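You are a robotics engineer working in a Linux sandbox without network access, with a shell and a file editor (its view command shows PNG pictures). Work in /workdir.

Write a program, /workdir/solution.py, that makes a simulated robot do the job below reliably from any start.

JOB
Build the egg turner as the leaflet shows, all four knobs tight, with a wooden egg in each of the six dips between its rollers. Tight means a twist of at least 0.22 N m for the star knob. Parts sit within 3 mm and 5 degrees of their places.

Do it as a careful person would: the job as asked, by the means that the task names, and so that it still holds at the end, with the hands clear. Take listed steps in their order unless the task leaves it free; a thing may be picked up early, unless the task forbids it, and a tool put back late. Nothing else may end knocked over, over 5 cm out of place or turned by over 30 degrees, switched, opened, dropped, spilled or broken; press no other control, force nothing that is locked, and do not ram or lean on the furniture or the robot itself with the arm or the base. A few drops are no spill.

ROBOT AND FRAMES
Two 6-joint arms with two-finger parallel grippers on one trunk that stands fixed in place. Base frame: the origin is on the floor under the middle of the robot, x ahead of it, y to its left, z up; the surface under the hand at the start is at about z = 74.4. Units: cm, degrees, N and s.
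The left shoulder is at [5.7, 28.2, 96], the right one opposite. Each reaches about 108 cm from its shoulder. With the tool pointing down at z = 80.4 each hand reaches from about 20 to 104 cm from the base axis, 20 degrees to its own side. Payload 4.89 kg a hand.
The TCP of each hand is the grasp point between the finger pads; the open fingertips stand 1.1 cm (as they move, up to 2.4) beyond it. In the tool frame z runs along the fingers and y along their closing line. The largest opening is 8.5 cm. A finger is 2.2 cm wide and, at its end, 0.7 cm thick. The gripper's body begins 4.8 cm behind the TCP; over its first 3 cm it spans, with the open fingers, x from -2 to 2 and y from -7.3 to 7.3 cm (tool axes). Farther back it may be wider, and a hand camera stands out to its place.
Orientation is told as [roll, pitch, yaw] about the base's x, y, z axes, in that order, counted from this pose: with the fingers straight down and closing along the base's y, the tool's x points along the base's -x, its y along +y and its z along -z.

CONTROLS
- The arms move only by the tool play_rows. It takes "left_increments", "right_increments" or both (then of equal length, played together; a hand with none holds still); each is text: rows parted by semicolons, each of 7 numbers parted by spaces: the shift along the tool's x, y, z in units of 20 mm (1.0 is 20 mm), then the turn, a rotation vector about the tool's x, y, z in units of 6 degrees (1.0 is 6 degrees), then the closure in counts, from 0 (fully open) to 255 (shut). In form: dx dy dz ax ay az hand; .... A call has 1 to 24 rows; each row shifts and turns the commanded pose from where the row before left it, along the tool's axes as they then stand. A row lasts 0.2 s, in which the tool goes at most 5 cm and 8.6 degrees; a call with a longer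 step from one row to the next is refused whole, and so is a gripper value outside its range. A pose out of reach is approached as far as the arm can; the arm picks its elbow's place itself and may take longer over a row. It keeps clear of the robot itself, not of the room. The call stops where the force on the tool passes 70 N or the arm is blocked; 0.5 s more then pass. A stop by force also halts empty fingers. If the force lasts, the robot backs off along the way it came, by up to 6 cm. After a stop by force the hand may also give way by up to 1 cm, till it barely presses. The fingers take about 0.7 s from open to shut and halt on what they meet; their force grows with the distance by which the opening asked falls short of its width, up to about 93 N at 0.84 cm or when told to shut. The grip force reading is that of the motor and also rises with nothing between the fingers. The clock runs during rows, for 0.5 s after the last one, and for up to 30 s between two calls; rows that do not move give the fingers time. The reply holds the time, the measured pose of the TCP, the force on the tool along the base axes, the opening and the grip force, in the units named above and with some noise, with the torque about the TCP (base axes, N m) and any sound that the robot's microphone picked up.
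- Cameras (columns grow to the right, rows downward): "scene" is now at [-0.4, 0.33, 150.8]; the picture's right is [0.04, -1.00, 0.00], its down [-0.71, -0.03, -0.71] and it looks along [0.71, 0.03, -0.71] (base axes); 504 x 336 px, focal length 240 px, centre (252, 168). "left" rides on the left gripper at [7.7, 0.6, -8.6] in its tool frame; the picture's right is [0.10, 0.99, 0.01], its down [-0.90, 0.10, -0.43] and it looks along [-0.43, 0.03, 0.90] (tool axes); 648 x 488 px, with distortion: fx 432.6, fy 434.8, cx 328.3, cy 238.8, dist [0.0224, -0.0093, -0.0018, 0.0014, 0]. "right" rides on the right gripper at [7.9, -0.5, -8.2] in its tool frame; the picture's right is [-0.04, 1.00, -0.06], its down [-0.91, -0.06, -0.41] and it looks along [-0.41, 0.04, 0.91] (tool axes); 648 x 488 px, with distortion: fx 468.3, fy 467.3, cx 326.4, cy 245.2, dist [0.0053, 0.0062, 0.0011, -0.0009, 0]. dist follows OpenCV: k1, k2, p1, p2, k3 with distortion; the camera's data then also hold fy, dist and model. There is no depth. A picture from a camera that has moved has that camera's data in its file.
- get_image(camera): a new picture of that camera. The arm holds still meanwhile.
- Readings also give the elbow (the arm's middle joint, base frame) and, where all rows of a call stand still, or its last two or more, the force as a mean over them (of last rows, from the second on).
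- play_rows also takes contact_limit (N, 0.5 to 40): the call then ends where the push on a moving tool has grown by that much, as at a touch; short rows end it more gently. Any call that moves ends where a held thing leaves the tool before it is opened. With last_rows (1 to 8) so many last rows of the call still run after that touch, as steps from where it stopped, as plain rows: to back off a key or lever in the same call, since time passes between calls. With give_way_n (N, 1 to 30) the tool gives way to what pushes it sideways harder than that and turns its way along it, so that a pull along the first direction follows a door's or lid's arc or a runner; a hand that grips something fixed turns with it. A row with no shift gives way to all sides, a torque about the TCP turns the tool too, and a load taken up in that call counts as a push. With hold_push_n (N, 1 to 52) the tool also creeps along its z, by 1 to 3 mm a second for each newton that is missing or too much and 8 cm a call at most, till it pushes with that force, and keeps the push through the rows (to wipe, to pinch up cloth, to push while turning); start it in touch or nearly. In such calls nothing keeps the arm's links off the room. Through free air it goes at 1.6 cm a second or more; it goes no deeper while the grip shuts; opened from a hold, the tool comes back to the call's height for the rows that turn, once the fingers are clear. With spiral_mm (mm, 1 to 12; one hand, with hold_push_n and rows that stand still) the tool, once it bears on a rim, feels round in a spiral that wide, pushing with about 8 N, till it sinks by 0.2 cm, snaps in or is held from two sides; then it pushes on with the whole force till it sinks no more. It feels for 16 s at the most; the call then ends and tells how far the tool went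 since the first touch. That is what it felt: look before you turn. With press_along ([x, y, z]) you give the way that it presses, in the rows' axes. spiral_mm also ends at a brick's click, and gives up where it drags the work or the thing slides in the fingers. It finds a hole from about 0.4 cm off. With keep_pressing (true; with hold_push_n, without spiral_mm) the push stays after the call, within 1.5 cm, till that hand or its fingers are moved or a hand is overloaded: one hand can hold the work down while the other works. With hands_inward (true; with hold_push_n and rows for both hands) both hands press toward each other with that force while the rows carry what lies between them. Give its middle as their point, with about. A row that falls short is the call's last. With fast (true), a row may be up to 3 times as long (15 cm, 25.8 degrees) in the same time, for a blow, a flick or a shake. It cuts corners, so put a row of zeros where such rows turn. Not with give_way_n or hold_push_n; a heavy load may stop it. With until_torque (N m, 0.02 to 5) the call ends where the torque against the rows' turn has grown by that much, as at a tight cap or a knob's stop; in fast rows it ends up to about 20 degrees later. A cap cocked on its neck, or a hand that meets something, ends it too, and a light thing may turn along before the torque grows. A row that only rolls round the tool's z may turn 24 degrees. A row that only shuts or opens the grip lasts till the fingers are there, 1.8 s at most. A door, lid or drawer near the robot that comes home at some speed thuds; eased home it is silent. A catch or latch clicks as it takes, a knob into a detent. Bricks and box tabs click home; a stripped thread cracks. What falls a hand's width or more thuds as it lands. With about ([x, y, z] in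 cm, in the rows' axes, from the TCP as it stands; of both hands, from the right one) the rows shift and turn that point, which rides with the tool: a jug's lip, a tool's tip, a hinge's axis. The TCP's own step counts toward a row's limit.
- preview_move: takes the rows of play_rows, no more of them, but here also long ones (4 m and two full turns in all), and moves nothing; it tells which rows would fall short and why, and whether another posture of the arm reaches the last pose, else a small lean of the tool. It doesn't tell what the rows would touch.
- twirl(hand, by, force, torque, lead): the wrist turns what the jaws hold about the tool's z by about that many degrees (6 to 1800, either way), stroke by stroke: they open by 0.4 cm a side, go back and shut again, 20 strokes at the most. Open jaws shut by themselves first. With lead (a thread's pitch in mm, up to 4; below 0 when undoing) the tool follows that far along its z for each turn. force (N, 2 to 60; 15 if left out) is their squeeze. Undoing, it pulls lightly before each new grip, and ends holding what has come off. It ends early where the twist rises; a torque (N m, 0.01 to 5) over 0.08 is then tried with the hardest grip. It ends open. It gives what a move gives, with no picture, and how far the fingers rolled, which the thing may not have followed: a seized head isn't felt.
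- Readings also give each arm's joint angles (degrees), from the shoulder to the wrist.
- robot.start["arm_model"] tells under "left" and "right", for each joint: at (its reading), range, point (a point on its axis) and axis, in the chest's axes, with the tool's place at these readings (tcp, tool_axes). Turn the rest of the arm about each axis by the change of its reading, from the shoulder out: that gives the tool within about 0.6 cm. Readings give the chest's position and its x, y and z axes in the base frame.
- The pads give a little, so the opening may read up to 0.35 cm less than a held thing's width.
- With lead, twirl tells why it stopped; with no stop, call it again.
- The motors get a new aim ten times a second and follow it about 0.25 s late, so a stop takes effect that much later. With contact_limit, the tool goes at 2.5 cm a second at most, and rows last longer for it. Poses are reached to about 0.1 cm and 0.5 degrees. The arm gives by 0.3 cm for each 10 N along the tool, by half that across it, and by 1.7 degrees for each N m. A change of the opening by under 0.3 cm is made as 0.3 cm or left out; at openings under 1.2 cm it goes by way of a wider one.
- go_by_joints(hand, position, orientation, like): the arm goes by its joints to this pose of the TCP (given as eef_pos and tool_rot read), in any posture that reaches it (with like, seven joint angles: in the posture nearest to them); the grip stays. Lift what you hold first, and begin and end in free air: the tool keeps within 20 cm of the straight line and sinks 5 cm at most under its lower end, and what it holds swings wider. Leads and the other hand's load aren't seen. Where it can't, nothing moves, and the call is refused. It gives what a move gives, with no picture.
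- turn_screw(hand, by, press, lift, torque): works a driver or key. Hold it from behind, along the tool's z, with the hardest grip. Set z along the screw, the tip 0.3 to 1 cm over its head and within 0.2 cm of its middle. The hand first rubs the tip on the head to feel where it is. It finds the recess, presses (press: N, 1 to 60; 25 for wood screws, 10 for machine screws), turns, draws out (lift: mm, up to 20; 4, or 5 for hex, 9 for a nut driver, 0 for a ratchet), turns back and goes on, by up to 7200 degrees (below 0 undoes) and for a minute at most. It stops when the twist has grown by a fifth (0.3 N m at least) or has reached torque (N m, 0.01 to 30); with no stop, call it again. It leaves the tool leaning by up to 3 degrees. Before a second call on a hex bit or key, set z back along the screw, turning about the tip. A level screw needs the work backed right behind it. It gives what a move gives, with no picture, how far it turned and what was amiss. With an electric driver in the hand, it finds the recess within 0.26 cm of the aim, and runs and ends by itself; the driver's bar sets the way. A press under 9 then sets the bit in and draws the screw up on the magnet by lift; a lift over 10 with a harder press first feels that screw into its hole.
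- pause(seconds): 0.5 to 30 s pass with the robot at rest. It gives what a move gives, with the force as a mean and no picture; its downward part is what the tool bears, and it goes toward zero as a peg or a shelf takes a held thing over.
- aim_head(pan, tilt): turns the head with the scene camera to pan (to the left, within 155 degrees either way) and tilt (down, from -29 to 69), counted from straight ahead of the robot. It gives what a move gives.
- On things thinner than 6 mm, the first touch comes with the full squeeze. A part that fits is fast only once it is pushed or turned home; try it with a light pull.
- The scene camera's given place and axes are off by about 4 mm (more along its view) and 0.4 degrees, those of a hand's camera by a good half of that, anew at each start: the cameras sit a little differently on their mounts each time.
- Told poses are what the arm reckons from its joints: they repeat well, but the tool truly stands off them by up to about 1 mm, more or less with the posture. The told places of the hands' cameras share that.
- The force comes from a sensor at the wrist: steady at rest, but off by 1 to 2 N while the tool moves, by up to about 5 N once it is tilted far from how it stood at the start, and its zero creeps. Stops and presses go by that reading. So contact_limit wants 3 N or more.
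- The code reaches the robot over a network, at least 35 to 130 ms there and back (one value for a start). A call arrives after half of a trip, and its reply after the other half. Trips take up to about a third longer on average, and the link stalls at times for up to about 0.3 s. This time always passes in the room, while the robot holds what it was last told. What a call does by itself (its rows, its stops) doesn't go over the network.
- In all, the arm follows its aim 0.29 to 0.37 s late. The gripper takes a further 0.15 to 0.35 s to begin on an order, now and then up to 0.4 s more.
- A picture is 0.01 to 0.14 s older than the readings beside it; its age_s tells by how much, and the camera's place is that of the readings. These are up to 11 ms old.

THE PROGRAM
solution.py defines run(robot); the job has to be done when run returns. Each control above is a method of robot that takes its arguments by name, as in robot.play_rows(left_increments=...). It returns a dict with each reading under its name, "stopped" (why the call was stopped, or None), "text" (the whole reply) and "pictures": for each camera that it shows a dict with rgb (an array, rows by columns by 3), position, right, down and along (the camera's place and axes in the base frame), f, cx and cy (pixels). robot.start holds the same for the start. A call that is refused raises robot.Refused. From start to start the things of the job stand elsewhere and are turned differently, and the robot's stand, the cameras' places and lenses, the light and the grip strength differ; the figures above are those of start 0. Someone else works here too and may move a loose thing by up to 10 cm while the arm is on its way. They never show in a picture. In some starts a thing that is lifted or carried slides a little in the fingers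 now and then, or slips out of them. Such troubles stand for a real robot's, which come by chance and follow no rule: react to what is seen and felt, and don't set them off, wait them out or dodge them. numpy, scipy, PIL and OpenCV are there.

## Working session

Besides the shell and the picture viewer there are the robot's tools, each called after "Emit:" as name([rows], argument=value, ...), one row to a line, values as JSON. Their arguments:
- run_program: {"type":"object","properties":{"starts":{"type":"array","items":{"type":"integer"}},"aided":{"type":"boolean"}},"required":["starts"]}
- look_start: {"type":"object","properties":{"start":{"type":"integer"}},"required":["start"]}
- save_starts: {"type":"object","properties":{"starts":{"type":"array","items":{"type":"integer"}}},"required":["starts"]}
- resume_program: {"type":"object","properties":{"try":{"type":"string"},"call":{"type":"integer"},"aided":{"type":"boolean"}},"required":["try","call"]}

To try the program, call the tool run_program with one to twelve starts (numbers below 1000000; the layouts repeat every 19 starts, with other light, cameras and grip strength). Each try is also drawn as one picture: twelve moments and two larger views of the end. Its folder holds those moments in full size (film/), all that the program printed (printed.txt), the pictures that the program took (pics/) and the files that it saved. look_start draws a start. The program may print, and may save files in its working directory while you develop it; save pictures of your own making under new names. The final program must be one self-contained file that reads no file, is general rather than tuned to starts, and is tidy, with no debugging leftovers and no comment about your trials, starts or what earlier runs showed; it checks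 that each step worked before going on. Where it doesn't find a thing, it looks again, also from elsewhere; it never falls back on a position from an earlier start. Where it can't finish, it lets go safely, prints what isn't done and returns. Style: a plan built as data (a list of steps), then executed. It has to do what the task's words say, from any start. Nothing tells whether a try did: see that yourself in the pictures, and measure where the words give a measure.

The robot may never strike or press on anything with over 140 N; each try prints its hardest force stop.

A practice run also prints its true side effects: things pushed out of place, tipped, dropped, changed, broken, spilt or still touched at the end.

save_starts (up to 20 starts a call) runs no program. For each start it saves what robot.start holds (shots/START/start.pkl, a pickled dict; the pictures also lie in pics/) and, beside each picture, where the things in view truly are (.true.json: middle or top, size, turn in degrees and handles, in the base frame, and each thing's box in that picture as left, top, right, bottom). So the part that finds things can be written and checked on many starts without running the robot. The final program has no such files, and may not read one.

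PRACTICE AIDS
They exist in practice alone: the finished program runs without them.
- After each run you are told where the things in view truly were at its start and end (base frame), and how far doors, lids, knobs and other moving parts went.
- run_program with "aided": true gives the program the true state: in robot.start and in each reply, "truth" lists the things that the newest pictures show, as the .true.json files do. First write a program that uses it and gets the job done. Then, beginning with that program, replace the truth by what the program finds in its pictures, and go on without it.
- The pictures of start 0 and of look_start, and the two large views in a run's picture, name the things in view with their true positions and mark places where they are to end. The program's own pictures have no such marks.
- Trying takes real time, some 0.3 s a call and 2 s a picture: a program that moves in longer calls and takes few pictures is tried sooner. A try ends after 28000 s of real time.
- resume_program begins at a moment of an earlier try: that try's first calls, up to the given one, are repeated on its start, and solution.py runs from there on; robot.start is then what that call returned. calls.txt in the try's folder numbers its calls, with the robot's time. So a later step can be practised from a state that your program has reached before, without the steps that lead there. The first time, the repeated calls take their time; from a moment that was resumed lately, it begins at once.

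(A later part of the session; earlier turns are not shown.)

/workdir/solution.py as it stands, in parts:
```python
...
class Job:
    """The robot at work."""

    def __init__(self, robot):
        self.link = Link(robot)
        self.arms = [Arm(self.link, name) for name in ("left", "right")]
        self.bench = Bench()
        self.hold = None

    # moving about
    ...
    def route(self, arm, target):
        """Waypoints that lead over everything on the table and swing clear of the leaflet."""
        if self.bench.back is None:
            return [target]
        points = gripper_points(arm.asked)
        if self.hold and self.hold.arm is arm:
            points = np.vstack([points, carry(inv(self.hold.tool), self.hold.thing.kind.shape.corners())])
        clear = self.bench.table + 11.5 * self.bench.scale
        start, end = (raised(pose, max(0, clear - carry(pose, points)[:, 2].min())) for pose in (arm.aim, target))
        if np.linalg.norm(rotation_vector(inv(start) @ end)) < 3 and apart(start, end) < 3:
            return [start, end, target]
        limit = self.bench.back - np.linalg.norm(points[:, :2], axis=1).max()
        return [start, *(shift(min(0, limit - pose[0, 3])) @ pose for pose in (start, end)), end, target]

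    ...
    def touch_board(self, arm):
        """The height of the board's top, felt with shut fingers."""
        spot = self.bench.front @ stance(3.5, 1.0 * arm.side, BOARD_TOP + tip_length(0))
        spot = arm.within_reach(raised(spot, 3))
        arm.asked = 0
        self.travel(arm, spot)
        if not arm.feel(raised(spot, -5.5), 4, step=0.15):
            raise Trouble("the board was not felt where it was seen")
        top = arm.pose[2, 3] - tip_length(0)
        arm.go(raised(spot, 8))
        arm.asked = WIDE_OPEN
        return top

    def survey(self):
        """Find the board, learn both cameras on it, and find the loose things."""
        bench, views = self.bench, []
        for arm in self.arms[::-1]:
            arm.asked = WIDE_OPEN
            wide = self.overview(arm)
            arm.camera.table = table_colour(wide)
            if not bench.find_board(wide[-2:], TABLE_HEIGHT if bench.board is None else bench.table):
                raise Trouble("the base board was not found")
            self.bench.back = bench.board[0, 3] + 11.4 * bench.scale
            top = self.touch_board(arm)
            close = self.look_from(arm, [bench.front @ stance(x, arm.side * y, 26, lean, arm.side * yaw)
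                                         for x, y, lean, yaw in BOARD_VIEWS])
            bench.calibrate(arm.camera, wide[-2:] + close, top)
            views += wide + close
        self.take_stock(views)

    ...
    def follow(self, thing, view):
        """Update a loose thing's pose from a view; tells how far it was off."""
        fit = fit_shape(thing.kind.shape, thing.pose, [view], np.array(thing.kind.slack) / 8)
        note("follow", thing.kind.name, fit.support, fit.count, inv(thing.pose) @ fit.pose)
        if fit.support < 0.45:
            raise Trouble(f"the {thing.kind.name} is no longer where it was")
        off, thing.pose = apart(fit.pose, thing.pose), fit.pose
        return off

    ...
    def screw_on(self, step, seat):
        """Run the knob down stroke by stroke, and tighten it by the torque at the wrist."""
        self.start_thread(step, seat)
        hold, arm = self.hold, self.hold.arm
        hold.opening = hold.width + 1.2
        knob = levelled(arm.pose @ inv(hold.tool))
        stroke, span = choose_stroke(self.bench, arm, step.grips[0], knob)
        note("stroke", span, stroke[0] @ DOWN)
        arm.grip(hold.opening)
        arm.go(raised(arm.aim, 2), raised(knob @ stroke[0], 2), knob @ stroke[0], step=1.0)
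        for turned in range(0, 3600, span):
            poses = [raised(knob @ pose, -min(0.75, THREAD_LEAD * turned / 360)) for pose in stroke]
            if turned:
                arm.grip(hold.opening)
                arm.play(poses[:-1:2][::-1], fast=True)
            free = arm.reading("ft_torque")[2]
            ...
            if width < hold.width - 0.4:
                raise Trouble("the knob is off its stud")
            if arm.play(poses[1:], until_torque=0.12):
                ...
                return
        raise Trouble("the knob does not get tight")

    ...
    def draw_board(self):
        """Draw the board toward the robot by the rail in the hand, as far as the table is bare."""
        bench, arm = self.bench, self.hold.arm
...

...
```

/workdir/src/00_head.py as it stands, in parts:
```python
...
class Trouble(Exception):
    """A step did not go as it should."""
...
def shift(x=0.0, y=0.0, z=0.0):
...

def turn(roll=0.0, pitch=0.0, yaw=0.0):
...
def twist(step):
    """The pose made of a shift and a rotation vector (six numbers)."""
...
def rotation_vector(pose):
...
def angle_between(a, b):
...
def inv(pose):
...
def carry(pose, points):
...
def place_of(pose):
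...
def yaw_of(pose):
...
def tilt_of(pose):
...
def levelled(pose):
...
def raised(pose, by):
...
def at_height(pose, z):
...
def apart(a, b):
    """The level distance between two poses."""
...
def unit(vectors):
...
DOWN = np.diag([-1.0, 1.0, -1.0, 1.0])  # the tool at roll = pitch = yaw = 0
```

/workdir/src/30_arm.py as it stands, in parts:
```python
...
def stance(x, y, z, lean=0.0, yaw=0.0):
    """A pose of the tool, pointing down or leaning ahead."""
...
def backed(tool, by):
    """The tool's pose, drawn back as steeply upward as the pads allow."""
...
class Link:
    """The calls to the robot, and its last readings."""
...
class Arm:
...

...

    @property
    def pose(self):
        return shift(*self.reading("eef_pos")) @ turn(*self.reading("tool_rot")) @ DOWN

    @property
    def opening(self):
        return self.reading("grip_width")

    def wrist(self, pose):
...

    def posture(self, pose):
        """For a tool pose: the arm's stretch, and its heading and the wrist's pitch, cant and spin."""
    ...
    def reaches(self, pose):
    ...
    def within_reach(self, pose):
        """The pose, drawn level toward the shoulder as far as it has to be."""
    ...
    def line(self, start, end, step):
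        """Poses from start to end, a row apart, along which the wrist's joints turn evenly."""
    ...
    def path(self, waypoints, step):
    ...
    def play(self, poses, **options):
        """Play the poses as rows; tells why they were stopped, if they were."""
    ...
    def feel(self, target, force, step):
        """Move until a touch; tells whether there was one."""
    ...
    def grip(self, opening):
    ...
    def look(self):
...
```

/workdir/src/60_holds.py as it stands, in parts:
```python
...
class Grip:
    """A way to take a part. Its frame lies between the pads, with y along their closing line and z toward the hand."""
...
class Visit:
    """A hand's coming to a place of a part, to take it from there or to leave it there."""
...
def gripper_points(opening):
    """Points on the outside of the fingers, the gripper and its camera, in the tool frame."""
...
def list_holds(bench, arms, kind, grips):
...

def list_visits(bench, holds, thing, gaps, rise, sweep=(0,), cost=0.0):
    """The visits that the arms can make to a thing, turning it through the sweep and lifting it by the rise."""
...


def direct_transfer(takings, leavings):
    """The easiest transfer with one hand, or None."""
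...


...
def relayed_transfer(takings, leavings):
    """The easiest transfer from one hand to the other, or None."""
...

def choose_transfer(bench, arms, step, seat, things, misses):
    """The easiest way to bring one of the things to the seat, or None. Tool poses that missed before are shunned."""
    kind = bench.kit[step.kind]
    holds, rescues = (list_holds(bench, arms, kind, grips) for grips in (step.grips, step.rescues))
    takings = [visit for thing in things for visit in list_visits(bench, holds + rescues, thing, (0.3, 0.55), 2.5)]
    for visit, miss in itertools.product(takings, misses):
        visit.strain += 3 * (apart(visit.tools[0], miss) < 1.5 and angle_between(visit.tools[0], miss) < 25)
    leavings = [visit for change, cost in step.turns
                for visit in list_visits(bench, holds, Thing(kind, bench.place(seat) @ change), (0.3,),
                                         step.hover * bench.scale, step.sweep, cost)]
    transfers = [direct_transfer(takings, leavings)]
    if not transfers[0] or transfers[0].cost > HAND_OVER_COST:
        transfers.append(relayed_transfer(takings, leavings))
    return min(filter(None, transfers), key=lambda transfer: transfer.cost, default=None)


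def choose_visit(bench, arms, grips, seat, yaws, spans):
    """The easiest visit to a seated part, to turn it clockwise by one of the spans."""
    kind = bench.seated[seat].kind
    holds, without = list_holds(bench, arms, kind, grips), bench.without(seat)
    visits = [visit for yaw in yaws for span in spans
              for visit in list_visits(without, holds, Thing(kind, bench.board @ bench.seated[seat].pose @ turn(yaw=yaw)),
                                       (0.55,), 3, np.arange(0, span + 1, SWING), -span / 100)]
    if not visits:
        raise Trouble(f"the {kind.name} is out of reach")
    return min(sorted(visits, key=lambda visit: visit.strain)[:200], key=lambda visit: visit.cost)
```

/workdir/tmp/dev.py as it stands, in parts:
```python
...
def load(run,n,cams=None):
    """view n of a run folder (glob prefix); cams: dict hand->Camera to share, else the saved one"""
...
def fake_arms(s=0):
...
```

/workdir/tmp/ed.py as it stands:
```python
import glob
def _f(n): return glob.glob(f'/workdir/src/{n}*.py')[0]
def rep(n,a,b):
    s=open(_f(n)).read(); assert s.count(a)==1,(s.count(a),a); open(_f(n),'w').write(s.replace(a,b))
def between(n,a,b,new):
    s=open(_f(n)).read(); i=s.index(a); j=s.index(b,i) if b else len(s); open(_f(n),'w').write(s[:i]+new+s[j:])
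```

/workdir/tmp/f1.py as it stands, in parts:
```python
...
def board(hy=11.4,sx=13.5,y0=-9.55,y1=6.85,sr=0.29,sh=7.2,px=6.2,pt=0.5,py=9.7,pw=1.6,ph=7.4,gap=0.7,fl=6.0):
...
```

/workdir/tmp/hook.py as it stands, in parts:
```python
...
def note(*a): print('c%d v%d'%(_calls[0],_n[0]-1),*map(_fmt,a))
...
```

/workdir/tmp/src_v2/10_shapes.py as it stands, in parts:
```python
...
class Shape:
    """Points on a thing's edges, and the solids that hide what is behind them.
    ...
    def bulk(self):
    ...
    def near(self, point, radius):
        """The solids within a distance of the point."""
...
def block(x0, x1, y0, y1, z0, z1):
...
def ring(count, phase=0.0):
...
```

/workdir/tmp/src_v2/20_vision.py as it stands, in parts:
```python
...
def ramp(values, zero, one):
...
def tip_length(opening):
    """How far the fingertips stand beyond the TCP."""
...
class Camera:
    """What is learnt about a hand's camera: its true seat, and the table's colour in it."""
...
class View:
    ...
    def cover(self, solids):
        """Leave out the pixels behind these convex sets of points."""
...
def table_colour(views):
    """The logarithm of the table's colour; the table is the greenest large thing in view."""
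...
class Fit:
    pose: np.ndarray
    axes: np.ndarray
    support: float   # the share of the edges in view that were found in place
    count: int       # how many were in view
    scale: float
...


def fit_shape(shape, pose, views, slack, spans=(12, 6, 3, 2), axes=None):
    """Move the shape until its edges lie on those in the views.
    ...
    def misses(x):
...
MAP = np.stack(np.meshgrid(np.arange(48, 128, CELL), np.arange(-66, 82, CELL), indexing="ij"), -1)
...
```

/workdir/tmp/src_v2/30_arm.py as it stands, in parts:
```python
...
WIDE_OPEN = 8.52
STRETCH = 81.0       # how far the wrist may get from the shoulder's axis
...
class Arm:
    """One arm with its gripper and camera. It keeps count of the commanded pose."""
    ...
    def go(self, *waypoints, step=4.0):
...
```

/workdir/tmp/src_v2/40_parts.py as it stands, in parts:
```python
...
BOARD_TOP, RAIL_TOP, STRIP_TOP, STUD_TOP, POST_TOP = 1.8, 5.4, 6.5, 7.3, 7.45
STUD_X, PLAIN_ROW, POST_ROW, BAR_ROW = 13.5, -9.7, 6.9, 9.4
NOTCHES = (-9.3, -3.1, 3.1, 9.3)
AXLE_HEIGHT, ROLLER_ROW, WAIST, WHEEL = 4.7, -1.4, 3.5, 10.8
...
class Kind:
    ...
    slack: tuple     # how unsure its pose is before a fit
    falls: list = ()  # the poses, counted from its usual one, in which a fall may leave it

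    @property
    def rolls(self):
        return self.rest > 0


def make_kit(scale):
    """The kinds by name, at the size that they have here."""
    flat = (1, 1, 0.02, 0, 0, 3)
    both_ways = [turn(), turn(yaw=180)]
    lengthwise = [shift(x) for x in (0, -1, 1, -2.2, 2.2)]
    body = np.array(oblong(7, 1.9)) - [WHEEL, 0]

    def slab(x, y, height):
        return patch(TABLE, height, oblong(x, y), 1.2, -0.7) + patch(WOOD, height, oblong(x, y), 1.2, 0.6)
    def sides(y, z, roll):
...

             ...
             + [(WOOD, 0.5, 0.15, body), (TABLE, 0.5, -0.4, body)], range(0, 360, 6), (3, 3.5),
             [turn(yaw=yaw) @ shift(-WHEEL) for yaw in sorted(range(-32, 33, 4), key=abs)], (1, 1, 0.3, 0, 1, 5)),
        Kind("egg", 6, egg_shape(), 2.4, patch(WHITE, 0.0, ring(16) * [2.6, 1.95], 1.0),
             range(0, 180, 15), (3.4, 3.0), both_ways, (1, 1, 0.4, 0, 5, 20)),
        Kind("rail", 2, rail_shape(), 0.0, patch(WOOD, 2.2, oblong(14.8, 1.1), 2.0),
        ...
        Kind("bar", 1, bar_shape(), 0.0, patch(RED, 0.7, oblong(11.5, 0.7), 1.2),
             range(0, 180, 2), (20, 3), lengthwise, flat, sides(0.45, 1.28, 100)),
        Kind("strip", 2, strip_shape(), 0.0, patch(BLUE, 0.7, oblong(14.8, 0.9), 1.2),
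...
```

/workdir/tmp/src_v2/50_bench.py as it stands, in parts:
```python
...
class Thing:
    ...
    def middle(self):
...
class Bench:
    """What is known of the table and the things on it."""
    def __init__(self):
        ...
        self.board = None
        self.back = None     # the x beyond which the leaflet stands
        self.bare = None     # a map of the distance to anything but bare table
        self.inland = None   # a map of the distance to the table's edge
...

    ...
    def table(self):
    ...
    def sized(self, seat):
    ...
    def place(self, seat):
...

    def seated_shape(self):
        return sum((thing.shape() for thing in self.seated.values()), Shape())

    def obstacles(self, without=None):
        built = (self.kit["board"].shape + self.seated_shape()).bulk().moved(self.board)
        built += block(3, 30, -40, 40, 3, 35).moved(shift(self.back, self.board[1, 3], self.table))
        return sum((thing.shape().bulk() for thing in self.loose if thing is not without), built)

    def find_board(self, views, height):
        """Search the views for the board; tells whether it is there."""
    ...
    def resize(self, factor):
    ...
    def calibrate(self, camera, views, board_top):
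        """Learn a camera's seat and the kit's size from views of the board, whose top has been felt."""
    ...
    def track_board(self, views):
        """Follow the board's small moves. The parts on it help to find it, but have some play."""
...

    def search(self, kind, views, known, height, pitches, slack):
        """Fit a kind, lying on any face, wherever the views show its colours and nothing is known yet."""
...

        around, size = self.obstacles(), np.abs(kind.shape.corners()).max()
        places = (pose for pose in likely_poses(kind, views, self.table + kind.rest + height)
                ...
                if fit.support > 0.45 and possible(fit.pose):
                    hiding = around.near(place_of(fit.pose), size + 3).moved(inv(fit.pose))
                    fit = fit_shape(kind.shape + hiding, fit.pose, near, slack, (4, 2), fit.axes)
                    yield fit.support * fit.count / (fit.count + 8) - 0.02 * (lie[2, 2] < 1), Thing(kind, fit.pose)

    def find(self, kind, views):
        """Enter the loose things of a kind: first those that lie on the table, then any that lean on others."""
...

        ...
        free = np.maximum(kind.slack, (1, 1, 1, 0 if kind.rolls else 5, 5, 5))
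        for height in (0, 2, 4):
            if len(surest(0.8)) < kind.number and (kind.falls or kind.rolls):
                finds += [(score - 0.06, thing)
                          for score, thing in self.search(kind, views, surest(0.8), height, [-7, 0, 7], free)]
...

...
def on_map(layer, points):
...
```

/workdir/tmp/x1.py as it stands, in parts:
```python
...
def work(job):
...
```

```bash
cd /workdir && python3 - <<'EOF'
exec(open('/workdir/tmp/ed.py').read())
between('60','def list_visits','def direct_transfer','''def list_visits(bench, around, holds, thing, gaps, rise=2.5, sweep=(0,), cost=0.0, dropping=False):
    """The visits that the arms can make to a thing, turning it through the sweep and lifting it by the rise."""
    around = around.near(thing.middle(), 25)
    poses = [thing.pose @ turn(yaw=-angle) for angle in sweep]
    for hold in holds:
        arm, tools = hold.arm, [raised(pose @ hold.tool, dropping * hold.grip.drop) for pose in poses]
        tilt = tilt_of(tools[0] @ DOWN)
        if tilt > 55 or not all(arm.reaches(tool) for tool in [raised(tools[0], rise), *tools]):
            continue
        points = gripper_points(hold.width)
        if (carry(tools[0], points)[:, 2] + 0.1 * (points[:, 2] - tip_length(hold.width))).min() > bench.table:
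            stretch, (_, _, _, spin) = arm.posture(tools[0])
            strain = cost + hold.grip.cost + (tilt / 28) ** 2 + (spin / 280) ** 2 + 0.4 * ramp(stretch, 65, STRETCH)
            for gap in gaps:
                yield Visit(hold, thing, hold.width + 2 * gap, tools, around, strain + max(gaps) - gap)


''')
between('60','def choose_transfer',None,'''def choose_transfer(bench, arms, step, seat, things, misses):
    """The easiest way to bring one of the things to the seat, or None. Tool poses that missed before are shunned."""
    kind, around = bench.kit[step.kind], bench.obstacles()
    holds, rescues = (list_holds(bench, arms, kind, grips) for grips in (step.grips, step.rescues))
    takings = [visit for thing in things
               for visit in list_visits(bench, bench.obstacles(thing), holds + rescues, thing, (0.3, 0.55))]
    for visit, miss in itertools.product(takings, misses):
        visit.strain += 3 * (apart(visit.tools[0], miss) < 1.5 and angle_between(visit.tools[0], miss) < 25)
    leavings = [visit for change, cost in step.turns
                for visit in list_visits(bench, around, holds, Thing(kind, bench.place(seat) @ change), (0.3,),
                                         step.hover * bench.scale, step.sweep, cost, dropping=True)]
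    transfers = [direct_transfer(takings, leavings)]
    if not transfers[0] or transfers[0].cost > HAND_OVER_COST:
        transfers.append(relayed_transfer(takings, leavings))
    return min(filter(None, transfers), key=lambda transfer: transfer.cost, default=None)


def choose_visit(bench, arms, grips, seat, spans=(0,)):
    """The easiest visit to a seated part, to turn it clockwise through one of the spans."""
    seated = bench.seated[seat]
    holds, around = list_holds(bench, arms, seated.kind, grips), bench.obstacles(seated)
    visits = [visit for span in spans
              for visit in list_visits(bench, around, holds, Thing(seated.kind, bench.board @ seated.pose), (0.3, 0.6),
                                       sweep=np.arange(0, span + 1, SWING), cost=-span / 100)]
    if not visits:
        raise Trouble(f"the {seated.kind.name} is out of reach")
    return min(sorted(visits, key=lambda visit: visit.strain)[:200], key=lambda visit: visit.cost)


def choose_rest(bench, hold):
    """Where a held part can be set down: where it came from, or else on bare table."""
    def easy(pose):
        return tilt_of(pose @ hold.tool @ DOWN) < 60 and hold.arm.reaches(pose @ hold.tool)

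    if easy(hold.origin):
        return hold.origin
    corners = hold.kind.shape.corners()
    spots = [shift(x, y, bench.table + hold.kind.rest) @ turn(yaw=yaw)
             for x, y in MAP[::12, ::12][bench.bare[::12, ::12] > 2] for yaw in range(0, 360, 30)]
    return max(filter(easy, spots), key=lambda pose: on_map(bench.bare, carry(pose, corners)).min(),
               default=levelled(hold.origin))
''')

rep('50','''    pose: np.ndarray

    def shape(self):''','''    pose: np.ndarray
    propped: bool = False  # whether it lies on something else than the table

    def shape(self):''')
rep('50','''    def seated_shape(self):
        return sum((thing.shape() for thing in self.seated.values()), Shape())

    def obstacles(self, without=None):
        built = (self.kit["board"].shape + self.seated_shape()).bulk().moved(self.board)
        built += block(3, 30, -40, 40, 3, 35).moved(shift(self.back, self.board[1, 3], self.table))
        return sum((thing.shape().bulk() for thing in self.loose if thing is not without), built)
''','''    def offset(self, seat):
        """How far a seated part lies off its place, in the seat's axes."""
        return place_of(inv(self.sized(seat)) @ self.seated[seat].pose)

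    def seated_shape(self, without=None):
        return sum((thing.shape() for thing in self.seated.values() if thing is not without), Shape())

    def clutter(self, without=None):
        built = (self.kit["board"].shape + self.seated_shape(without)).bulk().moved(self.board)
        return sum((thing.shape().bulk() for thing in self.loose if thing is not without), built)

    def obstacles(self, without=None):
        leaflet = block(3, 30, -40, 40, 3, 35).moved(shift(self.back, self.first[1, 3], self.table))
        return self.clutter(without) + leaflet

    def summit(self):
        return self.clutter().corners()[:, 2].max()
''')
rep('50','''        self.back = None     # the x beyond which the leaflet stands
''','''        self.first = None    # where the board stood at first
''')
rep('50','''    @property
    def front(self):''','''    @property
    def back(self):
        """The x beyond which the leaflet stands."""
        return self.first[0, 3] + 11.4 * self.scale

    @property
    def front(self):''')
rep('50','''    def search(self, kind''','''    def check_seat(self, kind, seat, turns, views):
        """Enter a seat as filled or as empty, by what the views show there."""
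        known, home = self.seated.get(seat), self.sized(seat)
        around = (self.kit["board"].shape + self.seated_shape(known)).near(place_of(home), kind.size + 6)
        fit = max((fit_shape(kind.shape + around.moved(inv(start)), self.board @ start, views,
                             (1, 1, 0.02, 0, *kind.slack[4:]), (8, 4, 2))
                   for start in ([known.pose] if known else [home @ change for change in turns])),
                  key=lambda fit: fit.support)
        off = place_of(inv(self.board @ home) @ fit.pose)
        note("   seat", kind.name, seat[:2], bool(known), fit.support, fit.count, inv(self.board @ home) @ fit.pose)
        if fit.count < 12:
            return
        if fit.support > (0.5 if known else 0.8) and abs(off[0]) < kind.play + 0.3 and abs(off[1]) < 0.3:
            self.seated[seat] = Thing(kind, inv(self.board) @ fit.pose)
        elif known:
            del self.seated[seat]

    def search(self, kind''')
rep('50','around, size = self.obstacles(), np.abs(kind.shape.corners()).max()','around = self.obstacles()')
rep('50','place_of(fit.pose), size + 3)','place_of(fit.pose), kind.size + 3)')
rep('50',"""yield fit.support * fit.count / (fit.count + 8) - 0.02 * (lie[2, 2] < 1), Thing(kind, fit.pose)""",
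"""yield fit.support * fit.count / (fit.count + 8) - 0.02 * (lie[2, 2] < 1), Thing(kind, kind.steadied(fit.pose))""")
rep('50','for height in (0, 2, 4):','for height in (0, 2, 4, 6):')
rep('50','finds += [(score - 0.06, thing)','finds += [(score - 0.06, replace(thing, propped=True))')
rep('40','''    falls: list = ()  # the poses, counted from its usual one, in which a fall may leave it

    @property
    def rolls(self):
        return self.rest > 0
''','''    falls: list = ()  # the poses, counted from its usual one, in which a fall may leave it
    play: float = 0.0  # how far it can slide lengthwise in its seat

    @property
    def rolls(self):
        return self.rest > 0

    @property
    def size(self):
        return np.abs(self.shape.corners()).max()

    def steadied(self, pose):
        """The same pose; for a round thing, rolled until its y axis is level."""
        return pose @ turn(roll=-self.rolls * np.degrees(np.arctan2(pose[2, 1], pose[2, 2])))
''')
rep('40','(1, 1, 0.3, 0, 1, 5)),','(1, 1, 0.3, 0, 1, 5),\n             play=0.4),')
rep('40','both_ways, (1, 1, 0.4, 0, 5, 20)),','both_ways, (1, 1, 0.4, 0, 5, 20),\n             [turn(pitch=pitch) for pitch in (-60, 60)], play=0.6),')
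rep('40','sides(0.45, 1.28, 100)),','sides(0.45, 1.28, 100), play=1.3),')
EOF
cat > src/70_job.py <<'EOF'


# ---------------------------------------------------------------- the job

TABLE_HEIGHT = 74.4      # roughly; the true height is felt
LONGEST_DRAW = 4.2       # by which the board may be drawn nearer
TIGHT = 0.36             # N m, well over the 0.22 that is asked
THREAD_LEAD = 0.1
OVERVIEW = [(56, 42, 0), (68, 52, 12), (66, 26, 12), (58, 5, 3)]   # x, y to the arm's side, lean
BOARD_VIEWS = [(-1, -4, 0, 70), (-5, 0, 8, 0), (2, 10, 5, -90)]    # the same from the board's front, and yaw
NEAR_MISSES = [(0, 0), (0, 0), (1, 0), (-1, 0), (0, 1), (0, -1)]   # where to try next, in steps of 1.3 mm


class Job:
    """The robot at work."""

    def __init__(self, robot):
        link = Link(robot)
        self.arms = [Arm(link, name) for name in ("right", "left")]
        self.bench = Bench()
        self.setbacks = 0        # since the last task that went well
        self.misses = []         # tool poses at which nothing could be taken
        self.nudges = Counter()
        self.finished = set()

    # moving about

    def other(self, arm):
        return self.arms[arm is self.arms[0]]

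    def route(self, arm, target):
        """Waypoints that lead over everything on the table and swing clear of the leaflet."""
        if self.bench.first is None:
            return [target]
        points = gripper_points(arm.asked)
        if arm.hold:
            points = np.vstack([points, carry(inv(arm.hold.tool), arm.hold.kind.shape.corners())])
        swept = np.vstack([points @ pose[:3, :3].T for pose in [arm.aim, *arm.path([target], 4.5)]])
        height = self.bench.summit() + 2 - swept[:, 2].min()
        start, end = (at_height(pose, max(pose[2, 3], height)) for pose in (arm.aim, target))
        if angle_between(start, end) < 3 and apart(start, end) < 4:
            return [start, end, target]
        limit = self.bench.back - swept[:, 0].max()
        return [start, *(shift(min(0, limit - pose[0, 3])) @ pose for pose in (start, end)), end, target]

    def park(self, arm):
        if apart(arm.aim, arm.rest) > 1:
            arm.go(*self.route(arm, arm.rest))

    def travel(self, arm, target):
        self.park(self.other(arm))
        arm.go(*self.route(arm, target), step=3.0 if arm.hold else 4.5)

    # looking

    def look_from(self, arm, poses):
        views = []
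        for pose in poses:
            self.travel(arm, pose)
            views.append(arm.look())
        return views

    def overview(self, arm):
        """Views of the arm's half of the table; after each setback, from other places."""
        elsewhere = shift(*(4 * ring(5)[2 * self.setbacks % 5] * (self.setbacks > 1)))
        return self.look_from(arm, [elsewhere @ stance(x, arm.side * y, 112, lean) for x, y, lean in OVERVIEW])

    def board_views(self, arm, stances=BOARD_VIEWS):
        return self.look_from(arm, [self.bench.front @ stance(x, arm.side * y, 26, lean, arm.side * yaw)
                                    for x, y, lean, yaw in stances])

    def near_views(self, point):
        arm = max(self.arms, key=lambda arm: arm.side * point[1])
        return self.look_from(arm, [shift(*point) @ turn(yaw=yaw) @ stance(-6, 0, 13, 15) for yaw in (-65, 0, 65)])

    def touch_board(self, arm):
        """The height of the board's top, felt with shut fingers."""
        spot = self.bench.front @ stance(3.5, 1.0 * arm.side, BOARD_TOP + tip_length(0))
        spot = arm.within_reach(raised(spot, 3))
        arm.asked = 0
        self.travel(arm, spot)
        if not arm.feel(raised(spot, -5.5), 4, step=0.15):
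            raise Trouble("the board was not felt where it was seen")
        top = arm.pose[2, 3] - tip_length(0)
        arm.go(raised(spot, 8))
        arm.asked = WIDE_OPEN
        return top

    def survey(self):
        """Find the board, learn both cameras on it, and find the loose things."""
        bench, views = self.bench, []
        for arm in self.arms:
            self.free_hand(arm)
        for arm in self.arms:
            arm.camera = Camera()
            wide = self.overview(arm)
            arm.camera.table = table_colour(wide)
            bench.find_board(wide[-2:], bench.table if views else TABLE_HEIGHT, sized=bool(views))
            bench.first = bench.board
            top = self.touch_board(arm)
            close = self.board_views(arm)
            bench.calibrate(arm.camera, wide[-2:] + close, top)
            views += wide + close
        bench.take_stock(views)

    def take_stock(self, step):
        """After a setback: free the hands and see anew where everything is."""
        bench, kind = self.bench, self.bench.kit[step.kind]
        for arm in sorted(self.arms, key=lambda arm: bool(arm.hold)):
            self.free_hand(arm)
        wide = [self.overview(arm) for arm in self.arms]
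        try:
            bench.track_board([views[-1] for views in wide])
        except Trouble:
            bench.find_board(wide[0][-2:] + wide[1][-2:], bench.table, sized=True)
        close = self.board_views(self.arms[1])
        bench.track_board(close)
        self.check_seats(step, close)
        for seat in set(step.seats) - set(bench.seated):
            bench.check_seat(kind, seat, [change for change, _ in step.turns[:2]], close)
        before, views = bench.loose, wide[0] + wide[1] + close
        bench.take_stock(views)
        moved = [thing for thing in bench.loose if thing.kind is kind
                 and not any(apart(thing.pose, old.pose) < 0.4 for old in before)]
        if moved:
            bench.find(kind, views + [view for thing in moved for view in self.near_views(thing.middle())])
        note("stock", [(t.kind.name, t.score, t.propped, t.pose) for t in bench.loose if t.kind is kind], len(bench.loose))

    def check_seats(self, step, views):
        """Check the seated parts that the step may have shifted."""
        for seat, thing in list(self.bench.seated.items()):
            if thing.kind.name in (step.kind, step.shifts):
                self.bench.check_seat(thing.kind, seat, (), views)

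    def review(self, step, arm):
        """Look the turner over after a piece of work."""
        bench, count = self.bench, len(self.bench.seated)
        views = self.board_views(arm, BOARD_VIEWS[1:2])
        bench.track_board(views)
        self.check_seats(step, views)
        if len(bench.seated) < count:
            raise Trouble("a part is not in its seat")

    # taking and letting go

    def follow(self, thing, view):
        """Update a loose thing's pose from a view."""
        hiding = self.bench.clutter(thing).near(thing.middle(), thing.kind.size).moved(inv(thing.pose))
        slack = np.array(thing.kind.slack) / 8
        fit = fit_shape(thing.kind.shape + hiding, thing.pose, [view], slack, axes=levelled(thing.pose))
        note("follow", thing.kind.name, fit.support, fit.count, inv(thing.pose) @ fit.pose)
        if fit.support < 0.55:
            raise Trouble(f"the {thing.kind.name} is no longer where it was")
        thing.pose = fit.pose

    def grasp(self, hold, pose, squeeze):
        """Feel the way to the part at this pose and close the fingers on it; draw back if it isn't there."""
        arm, start, opening = hold.arm, hold.arm.aim, hold.arm.asked
        if not arm.feel(pose @ hold.tool, 6, step=0.35):
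            width = arm.grip(hold.width - squeeze)
            note("width", width, hold.width)
            if -0.35 < width - hold.width < 0.45:
                return
            arm.grip(opening)
        note("missed", inv(pose @ hold.tool) @ arm.pose)
        arm.go(start, step=1.0)
        raise Trouble(f"the {hold.kind.name} could not be gripped")

    def take(self, step, visit):
        hold, arm, thing = visit.hold, visit.hold.arm, visit.thing
        self.misses.append(visit.tools[0])
        self.travel(arm, backed(thing.pose @ hold.tool, 11))
        self.follow(thing, arm.look())
        arm.asked = visit.opening
        arm.go(backed(thing.pose @ hold.tool, 11), backed(thing.pose @ hold.tool, 3.5), step=1.5)
        self.follow(thing, arm.look())
        arm.go(backed(thing.pose @ hold.tool, 3.0))
        self.grasp(hold, thing.pose, step.squeeze)
        self.misses.pop()
        self.bench.loose.remove(thing)
        arm.hold, hold.origin = hold, thing.pose
        arm.go(raised(arm.aim, 3), step=0.8)

    def hand_over(self, step, transfer):
        """Pass the held part to the other hand."""
        giving, taking = transfer.taking.hold, transfer.leaving.hold
        giver, taker = giving.arm, taking.arm
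        self.travel(giver, transfer.meeting @ giving.tool)
        taker.asked = taking.width + min(3.0, taking.kind.size)
        taker.go(transfer.meeting @ taking.tool @ shift(z=-STAND_OFF), step=3.0)
        self.grasp(taking, giver.pose @ inv(giving.tool), step.squeeze)
        giver.hold, taker.hold, taking.origin = None, taking, giving.origin
        giver.grip(giving.width + 0.8)
        giver.go(giver.aim @ shift(z=-STAND_OFF), step=1.0)
        giver.go(giver.rest, step=3.0)
        giver.grip(WIDE_OPEN)

    def let_go(self, arm, opening):
        arm.hold = None
        arm.grip(opening)
        arm.go(backed(arm.aim, 4), step=1.0)
        arm.asked = WIDE_OPEN
        arm.go(raised(arm.aim, 5), step=1.5)

    def free_hand(self, arm):
        """Set down what the hand holds, and take it clear of the work."""
        if arm.hold:
            spot = choose_rest(self.bench, arm.hold) @ arm.hold.tool
            self.travel(arm, raised(spot, 4))
            arm.feel(raised(spot, -0.5), 5, step=0.2)
        if arm.asked < WIDE_OPEN and arm.aim[2, 3] < self.bench.summit() + 8:
            self.let_go(arm, arm.opening + 0.8)
        arm.asked = WIDE_OPEN

    # seating

    def check_hold(self, hold, view, slack):
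        """Correct the hold by a view of the held part, and leave the part out of that view."""
        shape, tool = hold.kind.shape.moved(inv(hold.tool)), hold.arm.pose
        fit = fit_shape(shape, tool, [view], slack)
        if fit.support < 0.6 and slack[4]:
            fit = max((fit_shape(shape, tool @ turn(pitch=pitch), [view], slack) for pitch in range(-15, 16, 5)),
                      key=lambda fit: fit.support)
        note("in hand", fit.support, fit.count, inv(tool) @ fit.pose)
        if fit.support > 0.45 and fit.count > 15:
            hold.tool, tool = hold.tool @ inv(fit.pose) @ tool, fit.pose
        view.cover([carry(tool, shape.corners())])

    def line_up(self, step, hold, goal):
        """Bring the held part over its goal on the board, by views that show both."""
        arm, bench = hold.arm, self.bench

        def over(height):
            return raised(bench.board @ goal @ hold.tool, height)

        aside = 3 * unit(over(0)[:3, 0] * [1, 1, 0])
        self.travel(arm, shift(*aside * (aside[0] < 1.5)) @ over(17 - goal[2, 3]))
        if hold.kind.size > 5:
            view, before = self.other(arm).look(), hold.tool
            view.cover([carry(arm.pose, np.vstack([gripper_points(arm.opening), gripper_points(WIDE_OPEN) - [0, 0, 15]]))])
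            self.check_hold(hold, view, (0.1, 0.1, 0.1, 0, 2, 0))
            hold.tool = before @ turn(pitch=rotation_vector(inv(before) @ hold.tool)[1])
        view = arm.look()
        self.check_hold(hold, view, (0.1, 0.02, 0.02, 0, 2 * (step.kind == "knob"), 0))
        bench.track_board([view])
        arm.go(over(14 - goal[2, 3]), over(step.hover * bench.scale), step=1.5)
        self.check_hold(hold, arm.look(), (0.1, 0.02, 0.02, 0, 0, 0))
        arm.go(over(step.hover * bench.scale))

    def lower(self, hold, goal):
        """Lower the held part by feel; tells whether it got home."""
        arm, home, drop = hold.arm, goal @ hold.tool, hold.grip.drop
        for force in (5, 10):
            touched = arm.feel(raised(home, drop or -0.4), force, step=0.2)
            note("lowered", touched, arm.pose[2, 3] - home[2, 3])
            if arm.pose[2, 3] < home[2, 3] + drop + 0.45:
                return True
        return False

    def start_thread(self, hold, goal):
        """Set the held knob on its stud and turn it a little; tells whether it then resists a light pull."""
        arm, home = hold.arm, goal @ hold.tool
        free = arm.load()[0]
        arm.feel(raised(home, 0.4), 4, step=0.1)
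        height = (arm.aim - home)[2, 3] - 0.08
        arm.play([raised(goal, height) @ turn(yaw=-SWING * k) @ hold.tool for k in range(9)])
        start = arm.pose
        note("touch", height, (start - home)[2, 3])
        for pull in (0.1, 0.2, 0.3):
            arm.play([at_height(arm.aim, start[2, 3] + pull)])
            force = arm.load()[0] - free
            note("pull", (arm.pose - home)[2, 3], force)
            if force < -1.8:
                arm.play([raised(arm.aim, -pull)])
                return True
        return False

    def draw_board(self, arm):
        """Draw the board toward the robot by the rail in the hand, as far as the table is bare."""
        bench, way = self.bench, 0.5
        across = np.linspace(-16, 16, 65) * bench.scale
        while way < LONGEST_DRAW and on_map(bench.bare, carry(bench.front, [(-way - 0.5, y, 0) for y in across])).min() > 0.1:
            way += 0.1
        start = arm.pose
        arm.feel(shift(*(-way * bench.front[:3, 0])) @ arm.aim, 20, step=0.4)
        bench.board = shift(*place_of(arm.pose - start)[:2]) @ bench.board
        note("draw", way, apart(start, arm.pose))

    # the tasks

    def mount(self, step, seat):
        """Bring a loose part to its seat; one that lies on top of others goes first."""
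        bench, kind = self.bench, self.bench.kit[step.kind]
        things = [thing for thing in bench.loose if thing.kind is kind]
        choices = (choose_transfer(bench, self.arms, step, seat, some, self.misses)
                   for some in ([thing for thing in things if thing.propped], things) if some)
        transfer = next(filter(None, choices), None)
        if not transfer:
            raise Trouble(f"no {kind.name} was found that can be taken")
        hold, arm = transfer.leaving.hold, transfer.leaving.hold.arm
        goal = inv(bench.board) @ transfer.leaving.thing.pose
        note("hold", kind.name, seat, arm.name, hold.tool @ DOWN, transfer.cost, transfer.meeting)
        self.take(step, transfer.taking)
        if transfer.meeting is not None:
            self.hand_over(step, transfer)
        for x, y in 0.13 * np.array(NEAR_MISSES):
            self.line_up(step, hold, goal @ shift(x, y))
            hover = arm.aim
            if step.lower(self, hold, bench.board @ goal @ shift(x, y)):
                break
            if arm.feel(hover, 8, step=0.2):
                break  # it sticks on its studs; the review tells whether it then slides home
        else:
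            raise Trouble(f"the {kind.name} does not go into its seat")
        if not bench.seated and apart(bench.board, bench.first) < 0.4:
            self.draw_board(arm)
        left = inv(bench.board) @ arm.pose @ inv(hold.tool) if step.finish else goal
        bench.seated[seat] = Thing(kind, levelled(left))
        self.let_go(arm, transfer.leaving.opening)
        self.review(step, arm)

    def nudge(self, step, seat):
        """Slide a seated part lengthwise to its place."""
        bench = self.bench
        self.nudges[seat] += 1
        visit = choose_visit(bench, self.arms, step.grips, seat)
        arm, move = visit.hold.arm, -bench.offset(seat)[0] * bench.place(seat)[:3, 0]
        note("nudge", step.kind, seat, bench.offset(seat), arm.name, visit.cost)
        self.come_to(step, visit)
        arm.feel(shift(*move) @ arm.aim, 15, step=0.1)
        bench.seated[seat].pose = shift(*(move @ bench.board[:3, :3])) @ bench.seated[seat].pose
        self.let_go(arm, visit.opening)
        self.review(step, arm)

    def come_to(self, step, visit):
        """Grip a seated part, after a last look at the board. Gives the visit's poses, moved with the board."""
        arm, before = visit.hold.arm, self.bench.board
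        self.travel(arm, raised(visit.tools[0], 11))
        self.bench.track_board([arm.look()])
        tools = [self.bench.board @ inv(before) @ tool for tool in visit.tools]
        arm.asked = visit.opening
        arm.go(raised(tools[0], 11), raised(tools[0], 3), step=1.5)
        self.grasp(visit.hold, tools[0] @ inv(visit.hold.tool), step.squeeze)
        return tools

    def pull_tight(self, arm, stroke, free):
        """Turn the gripped knob bit by bit; tells whether the twist has grown to tight."""
        twists = [0.0]
        for a, b in zip(stroke, stroke[1:]):
            for pose in (arm.line(a, b, 1)[0] @ twist([0, 0, 0, *rotation_vector(inv(b) @ a) / 2]), b):
                arm.play([pose])
                twists.append(arm.load()[1] - free)
                note("   torque", twists[-1])
                if twists[-1] > TIGHT:
                    return True
                if len(twists) > 4 and twists[-1] < twists[-5] + 0.04:
                    return min(twists[-3:]) > 0.75 * TIGHT  # the board would turn along
        return False

    def tighten(self, step, seat):
        """Run a knob down stroke by stroke, and tighten it by the torque at the wrist."""
        visit = choose_visit(self.bench, self.arms, step.grips, seat, (180, 120, 60))
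        arm, width, height = visit.hold.arm, visit.hold.width, self.bench.offset(seat)[2]
        note("stroke", arm.name, len(visit.tools), visit.hold.tool @ DOWN, visit.cost, height)
        visit.opening = width + 1.2
        stroke = self.come_to(step, visit)
        sinking = THREAD_LEAD * SWING * (len(stroke) - 1) / 360
        free = None
        for _ in range(int(1.1 / sinking)):
            if free is None:
                snug = arm.play(stroke[1:], until_torque=0.12)
            elif self.pull_tight(arm, stroke, free):
                break
            else:
                snug = False
            reached = np.argmin([angle_between(pose, arm.aim) for pose in stroke])
            stroke = [raised(pose, -np.clip(height, 0, sinking)) for pose in stroke]
            height -= sinking
            arm.grip(visit.opening)
            arm.play(stroke[:reached + 1:2][::-1], fast=True)
            free = arm.load()[1] if snug else None
            if arm.grip(width - step.squeeze) < width - 0.35:
                raise Trouble("the knob is off its stud")
        else:
            raise Trouble("the knob does not get tight")
        note("tight", height, arm.opening)
        self.finished.add(seat)
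        knob = inv(self.bench.board) @ arm.pose @ inv(visit.hold.tool)
        self.bench.seated[seat].pose = self.bench.sized(seat) @ turn(yaw=yaw_of(knob))
        self.let_go(arm, visit.opening)
        self.review(step, arm)

    def tasks(self, plan):
        """What is still to be done, in order."""
        bench = self.bench
        for step in plan:
            for seat in sorted(step.seats, key=lambda seat: bench.place(seat)[:2, 3] @ step.order):
                if seat not in bench.seated:
                    yield Job.mount, step, seat
                elif abs(bench.offset(seat)[0]) > step.leeway and self.nudges[seat] < 4:
                    yield Job.nudge, step, seat
                elif step.finish and seat not in self.finished:
                    yield step.finish, step, seat

    def carry_out(self, plan, patience):
        """Work through the plan. After a setback, look at everything anew and go on from there."""
        unsure = False
        while self.setbacks <= patience:
            try:
                if self.bench.bare is None:
                    self.survey()
                elif unsure:
                    self.take_stock(step)
                unsure = False
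                for task, step, seat in itertools.islice(self.tasks(plan), 1):
                    task(self, step, seat)
                    self.setbacks = 0
                    break
                else:
                    return
            except Trouble as trouble:
                print(f"Setback: {trouble}.")
                self.setbacks += 1
                unsure = True

    def stand_down(self):
        """Let go safely and take the hands clear."""
        for action, arm in itertools.product((self.free_hand, self.park), self.arms):
            try:
                action(arm)
            except Trouble as trouble:
                print(f"Setback: {trouble}.")
EOF
cat > src/80_plan.py <<'EOF'


# ---------------------------------------------------------------- the plan

@dataclass(eq=False)
class Step:
    text: str
    kind: str
    seats: list               # x, y, z and yaw in the board's frame
    order: tuple              # the seats are filled in this direction (x and y of the base frame)
    turns: list               # the turns at which the part fits its seat, each with how much it is disliked
    hover: float              # the height over the seat at which the part is still free
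    squeeze: float            # by how much the opening asked falls short of the part's width
    grips: list
    rescues: list = ()        # more grips, for a part that lies on another face
    shifts: str = ""          # the kind of seated part that this step may shift
    leeway: float = np.inf    # how far off its place, lengthwise, the part may be left
    sweep: tuple = (0,)       # the angles through which the part is turned as it is seated
    lower: callable = Job.lower
    finish: callable = None


def side_grips(costs, z, width, depth, floor, drop=0.0, roll=0):
    """Grips across a long part, best with the camera over its nearer end."""
    return [Grip(shift(end * x, 0, z) @ turn(roll=roll) @ turn(yaw=yaw), width, depth, floor,
                 cost + (1.5 if (end < 0) != (yaw == 0) else 0), drop)
            for x, cost in costs.items() for end in (-1, 1) for yaw in (0, 180)]


def round_grips(places, width, depth, floor, drop=0.0):
    """Grips across a round part, best from straight above."""
    return [Grip(shift(x) @ turn(roll=roll) @ turn(yaw=yaw), width, depth, floor, abs(roll) / 30, drop)
            for x in places for roll in (0, -15, 15) for yaw in (0, 180)]


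BOTH_WAYS = [(turn(), 0.0), (turn(yaw=180), 0.0)]
ROWS = (PLAIN_ROW, POST_ROW)

PLAN = [
    Step("two rails over the studs, notches up", "rail",
         seats=[(0, y, BOARD_TOP, 0) for y in ROWS], order=(1, 0), turns=BOTH_WAYS, hover=6.3, squeeze=1.0,
         grips=side_grips({7.6: 0, 11.4: 0.5, 5.2: 0.7, 1.0: 2}, 2.6, 1.8, 1.0, 1.3),
         rescues=[*side_grips({6.2: 0, 12: 1, 0.1: 0}, 1.8, 3.6, 0.6, 0.65, roll=90),
                  *side_grips({6.2: 0, 12: 1, 0.1: 0}, 1.8, 3.6, 0.6, 0.65, roll=-90),
                  *side_grips({6.2: 0, 12: 1, 0.1: 0}, 1.0, 1.8, 1.0, 1.3, roll=180)]),
    Step("four rollers in the notches, wheels by the posts", "roller",
         seats=[(x, ROLLER_ROW, AXLE_HEIGHT, 90) for x in NOTCHES], order=(0, -1),
         turns=[(turn(roll=roll), 0.0) for roll in (0, -15, 15)], hover=3.2, squeeze=0.8,
         grips=round_grips((-WAIST, WAIST), 3.63, 0.9, 1.4), leeway=0.17),
    Step("two keeper strips over the studs", "strip",
         seats=[(0, y, RAIL_TOP, 0) for y in ROWS], order=(1, 0), turns=BOTH_WAYS, hover=2.7, squeeze=1.0,
         grips=[*side_grips({6.2: 0, 0.1: 2}, 0.55, 1.8, 0.35, 0.35, drop=0.6),
                *side_grips({13.0: 0.5}, 0.55, 1.8, 0.35, 0.35)],
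         rescues=side_grips({6.2: 0, 12: 1, 0.1: 0}, 0.55, 1.1, 0.6, 0.65, roll=90), shifts="roller"),
    Step("four star knobs, tight", "knob",
         seats=[(x, y, STRIP_TOP, 0) for x in (-STUD_X, STUD_X) for y in ROWS], order=(-1, -2),
         turns=[(turn(yaw=yaw), 0.0) for yaw in range(0, 360, 30)], hover=1.8, squeeze=0.5,
         grips=[Grip(shift(z=1.8) @ turn(yaw=yaw), 3.0 if yaw % 60 else 2.65, 0.65, 1.1, yaw % 60 / 15)
                for yaw in range(0, 360, 30)],
         rescues=[*(Grip(shift(z=-0.2) @ turn(0, 90, yaw), 1.8, 0.8, 1.0, leans=(0,)) for yaw in range(0, 360, 30)),
                  *(Grip(shift(z=0.35) @ turn(180, 0, yaw), 1.8, 0.6, 0.7) for yaw in range(30, 360, 60))],
         shifts="roller", sweep=(0, 30, 60), lower=Job.start_thread, finish=Job.tighten),
    Step("the push bar in the posts, handle up", "bar",
         seats=[(0, BAR_ROW, 6.2, 0)], order=(1, 0), turns=BOTH_WAYS, hover=2.1, squeeze=0.8,
         grips=[*side_grips({3.2: 0, 10.2: 0.8}, 0.6, 1.2, 0.45, 0.45),
                *(Grip(shift(z=2.3) @ turn(yaw=yaw), 1.62, 0.5, 0.95, 1.0) for yaw in (90, -90))],
         rescues=[grip for roll in (90, -90) for grip in side_grips({4.5: 0, 10.2: 1}, 0.6, 1.2, 0.6, 0.8, roll=roll)],
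         shifts="roller", leeway=0.17),
    Step("an egg in each dip", "egg",
         seats=[(x, ROLLER_ROW + y + 0.22, AXLE_HEIGHT + 1.7, 90) for x in (-6.2, 0, 6.2) for y in (-WAIST, WAIST)],
         order=(-4, -1), turns=[(turn(roll, 0, yaw), yaw / 90) for roll in (0, -15, 15) for yaw in (0, 180)],
         hover=2.5, squeeze=0.5, grips=round_grips((-0.25,), 3.96, 0.85, 1.0, drop=1.05), shifts="bar"),
]


def run(robot):
    job = Job(robot)
    job.carry_out(PLAN, patience=6)
    job.stand_down()
    undone = PLAN if job.bench.bare is None else dict.fromkeys(step for _, step, _ in job.tasks(PLAN))
    print("\n".join(f"Not done: {step.text}." for step in undone) or "The egg turner is built and loaded.")
EOF
cat > tmp/t7.py <<'EOF'
exec(open('/workdir/tmp/dev.py').read())
import time
cv2.setNumThreads(1)
res=pickle.load(open('/workdir/tmp/cal010.pkl','rb'))
def bench_of(s):
    l,r,B,sc=res[s]
    b=Bench(); b.board=b.first=B; b.resize(sc)
    L,b.bare=pickle.load(open(f'/workdir/tmp/loose{s}.pkl','rb')); b.loose=[Thing(b.kit[k],b.kit[k].steadied(p)) for k,p in L]
    return b
def tell(v):
    T=v.hold.tool@DOWN
    return '%s%.0f/%.0f'%(v.hold.arm.name[0].upper(),abs(v.hold.grip.frame[0,3]),tilt_of(v.tools[0]@DOWN))
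def draw_in(b):
    way=.5
    while way < LONGEST_DRAW and on_map(b.bare, carry(b.front, [(-way - 0.5, y, 0) for y in np.linspace(-16, 16, 65) *b.scale])).min() > 0.1: way+=.1
    b.board=shift(*(-way*b.front[:3,0]))@b.board; return way
if __name__=='__main__' and len(sys.argv)>1 and sys.argv[0].endswith('t7.py'):
  for s in map(int,sys.argv[1].split(',')):
    b=bench_of(s); arms=fake_arms(s)
    out=[]; t0=time.time()
    for step in PLAN:
        out.append('| '+step.kind)
        for seat in sorted(step.seats, key=lambda seat: b.place(seat)[:2, 3] @ step.order):
            things=[t for t in b.loose if t.kind.name==step.kind]
            h=choose_transfer(b,arms,step,seat,things,[])
            if h:
                b.loose.remove(h.taking.thing)
                out.append((tell(h.taking)+'>' if h.meeting is not None else '')+tell(h.leaving)+':%.1f'%h.cost)
            else: out.append('NONE')
            if not b.seated: way=draw_in(b)
            b.seated[seat]=Thing(b.kit[step.kind],b.sized(seat))
            if step.finish:
                v=choose_visit(b,arms,step.grips,seat,(180,120,60)); out.append('(%s %d %.1f)'%(tell(v),(len(v.tools)-1)*SWING,v.cost))
    print(s,'draw %.1f'%way,' '.join(out),'t%.0f'%(time.time()-t0),flush=True)
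EOF
export OMP_NUM_THREADS=1 OPENBLAS_NUM_THREADS=1; (python3 tmp/t7.py 1,2,3,4,6,8 > tmp/o1 2>&1 &) ; python3 tmp/t7.py 9,10,11,13,14,15 > tmp/o2 2>&1; sleep 15; cat tmp/o1 tmp/o2
```

```text
Traceback (most recent call last):
  File "/workdir/tmp/t7.py", line 19, in <module>
    b=bench_of(s); arms=fake_arms(s)
  File "/workdir/tmp/t7.py", line 8, in bench_of
    L,b.bare=pickle.load(open(f'/workdir/tmp/loose{s}.pkl','rb')); b.loose=[Thing(b.kit[k],b.kit[k].steadied(p)) for k,p in L]
                                                                                           ~~~~~~~~~~~~~~~~~^^^
  File "<string>", line 751, in steadied
TypeError: The numpy boolean negative, the `-` operator, is not supported, use the `~` operator or the logical_not function instead.
Traceback (most recent call last):
  File "/workdir/tmp/t7.py", line 19, in <module>
    b=bench_of(s); arms=fake_arms(s)
  File "/workdir/tmp/t7.py", line 8, in bench_of
    L,b.bare=pickle.load(open(f'/workdir/tmp/loose{s}.pkl','rb')); b.loose=[Thing(b.kit[k],b.kit[k].steadied(p)) for k,p in L]
                                                                                           ~~~~~~~~~~~~~~~~~^^^
  File "<string>", line 751, in steadied
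TypeError: The numpy boolean negative, the `-` operator, is not supported, use the `~` operator or the logical_not function instead.
```

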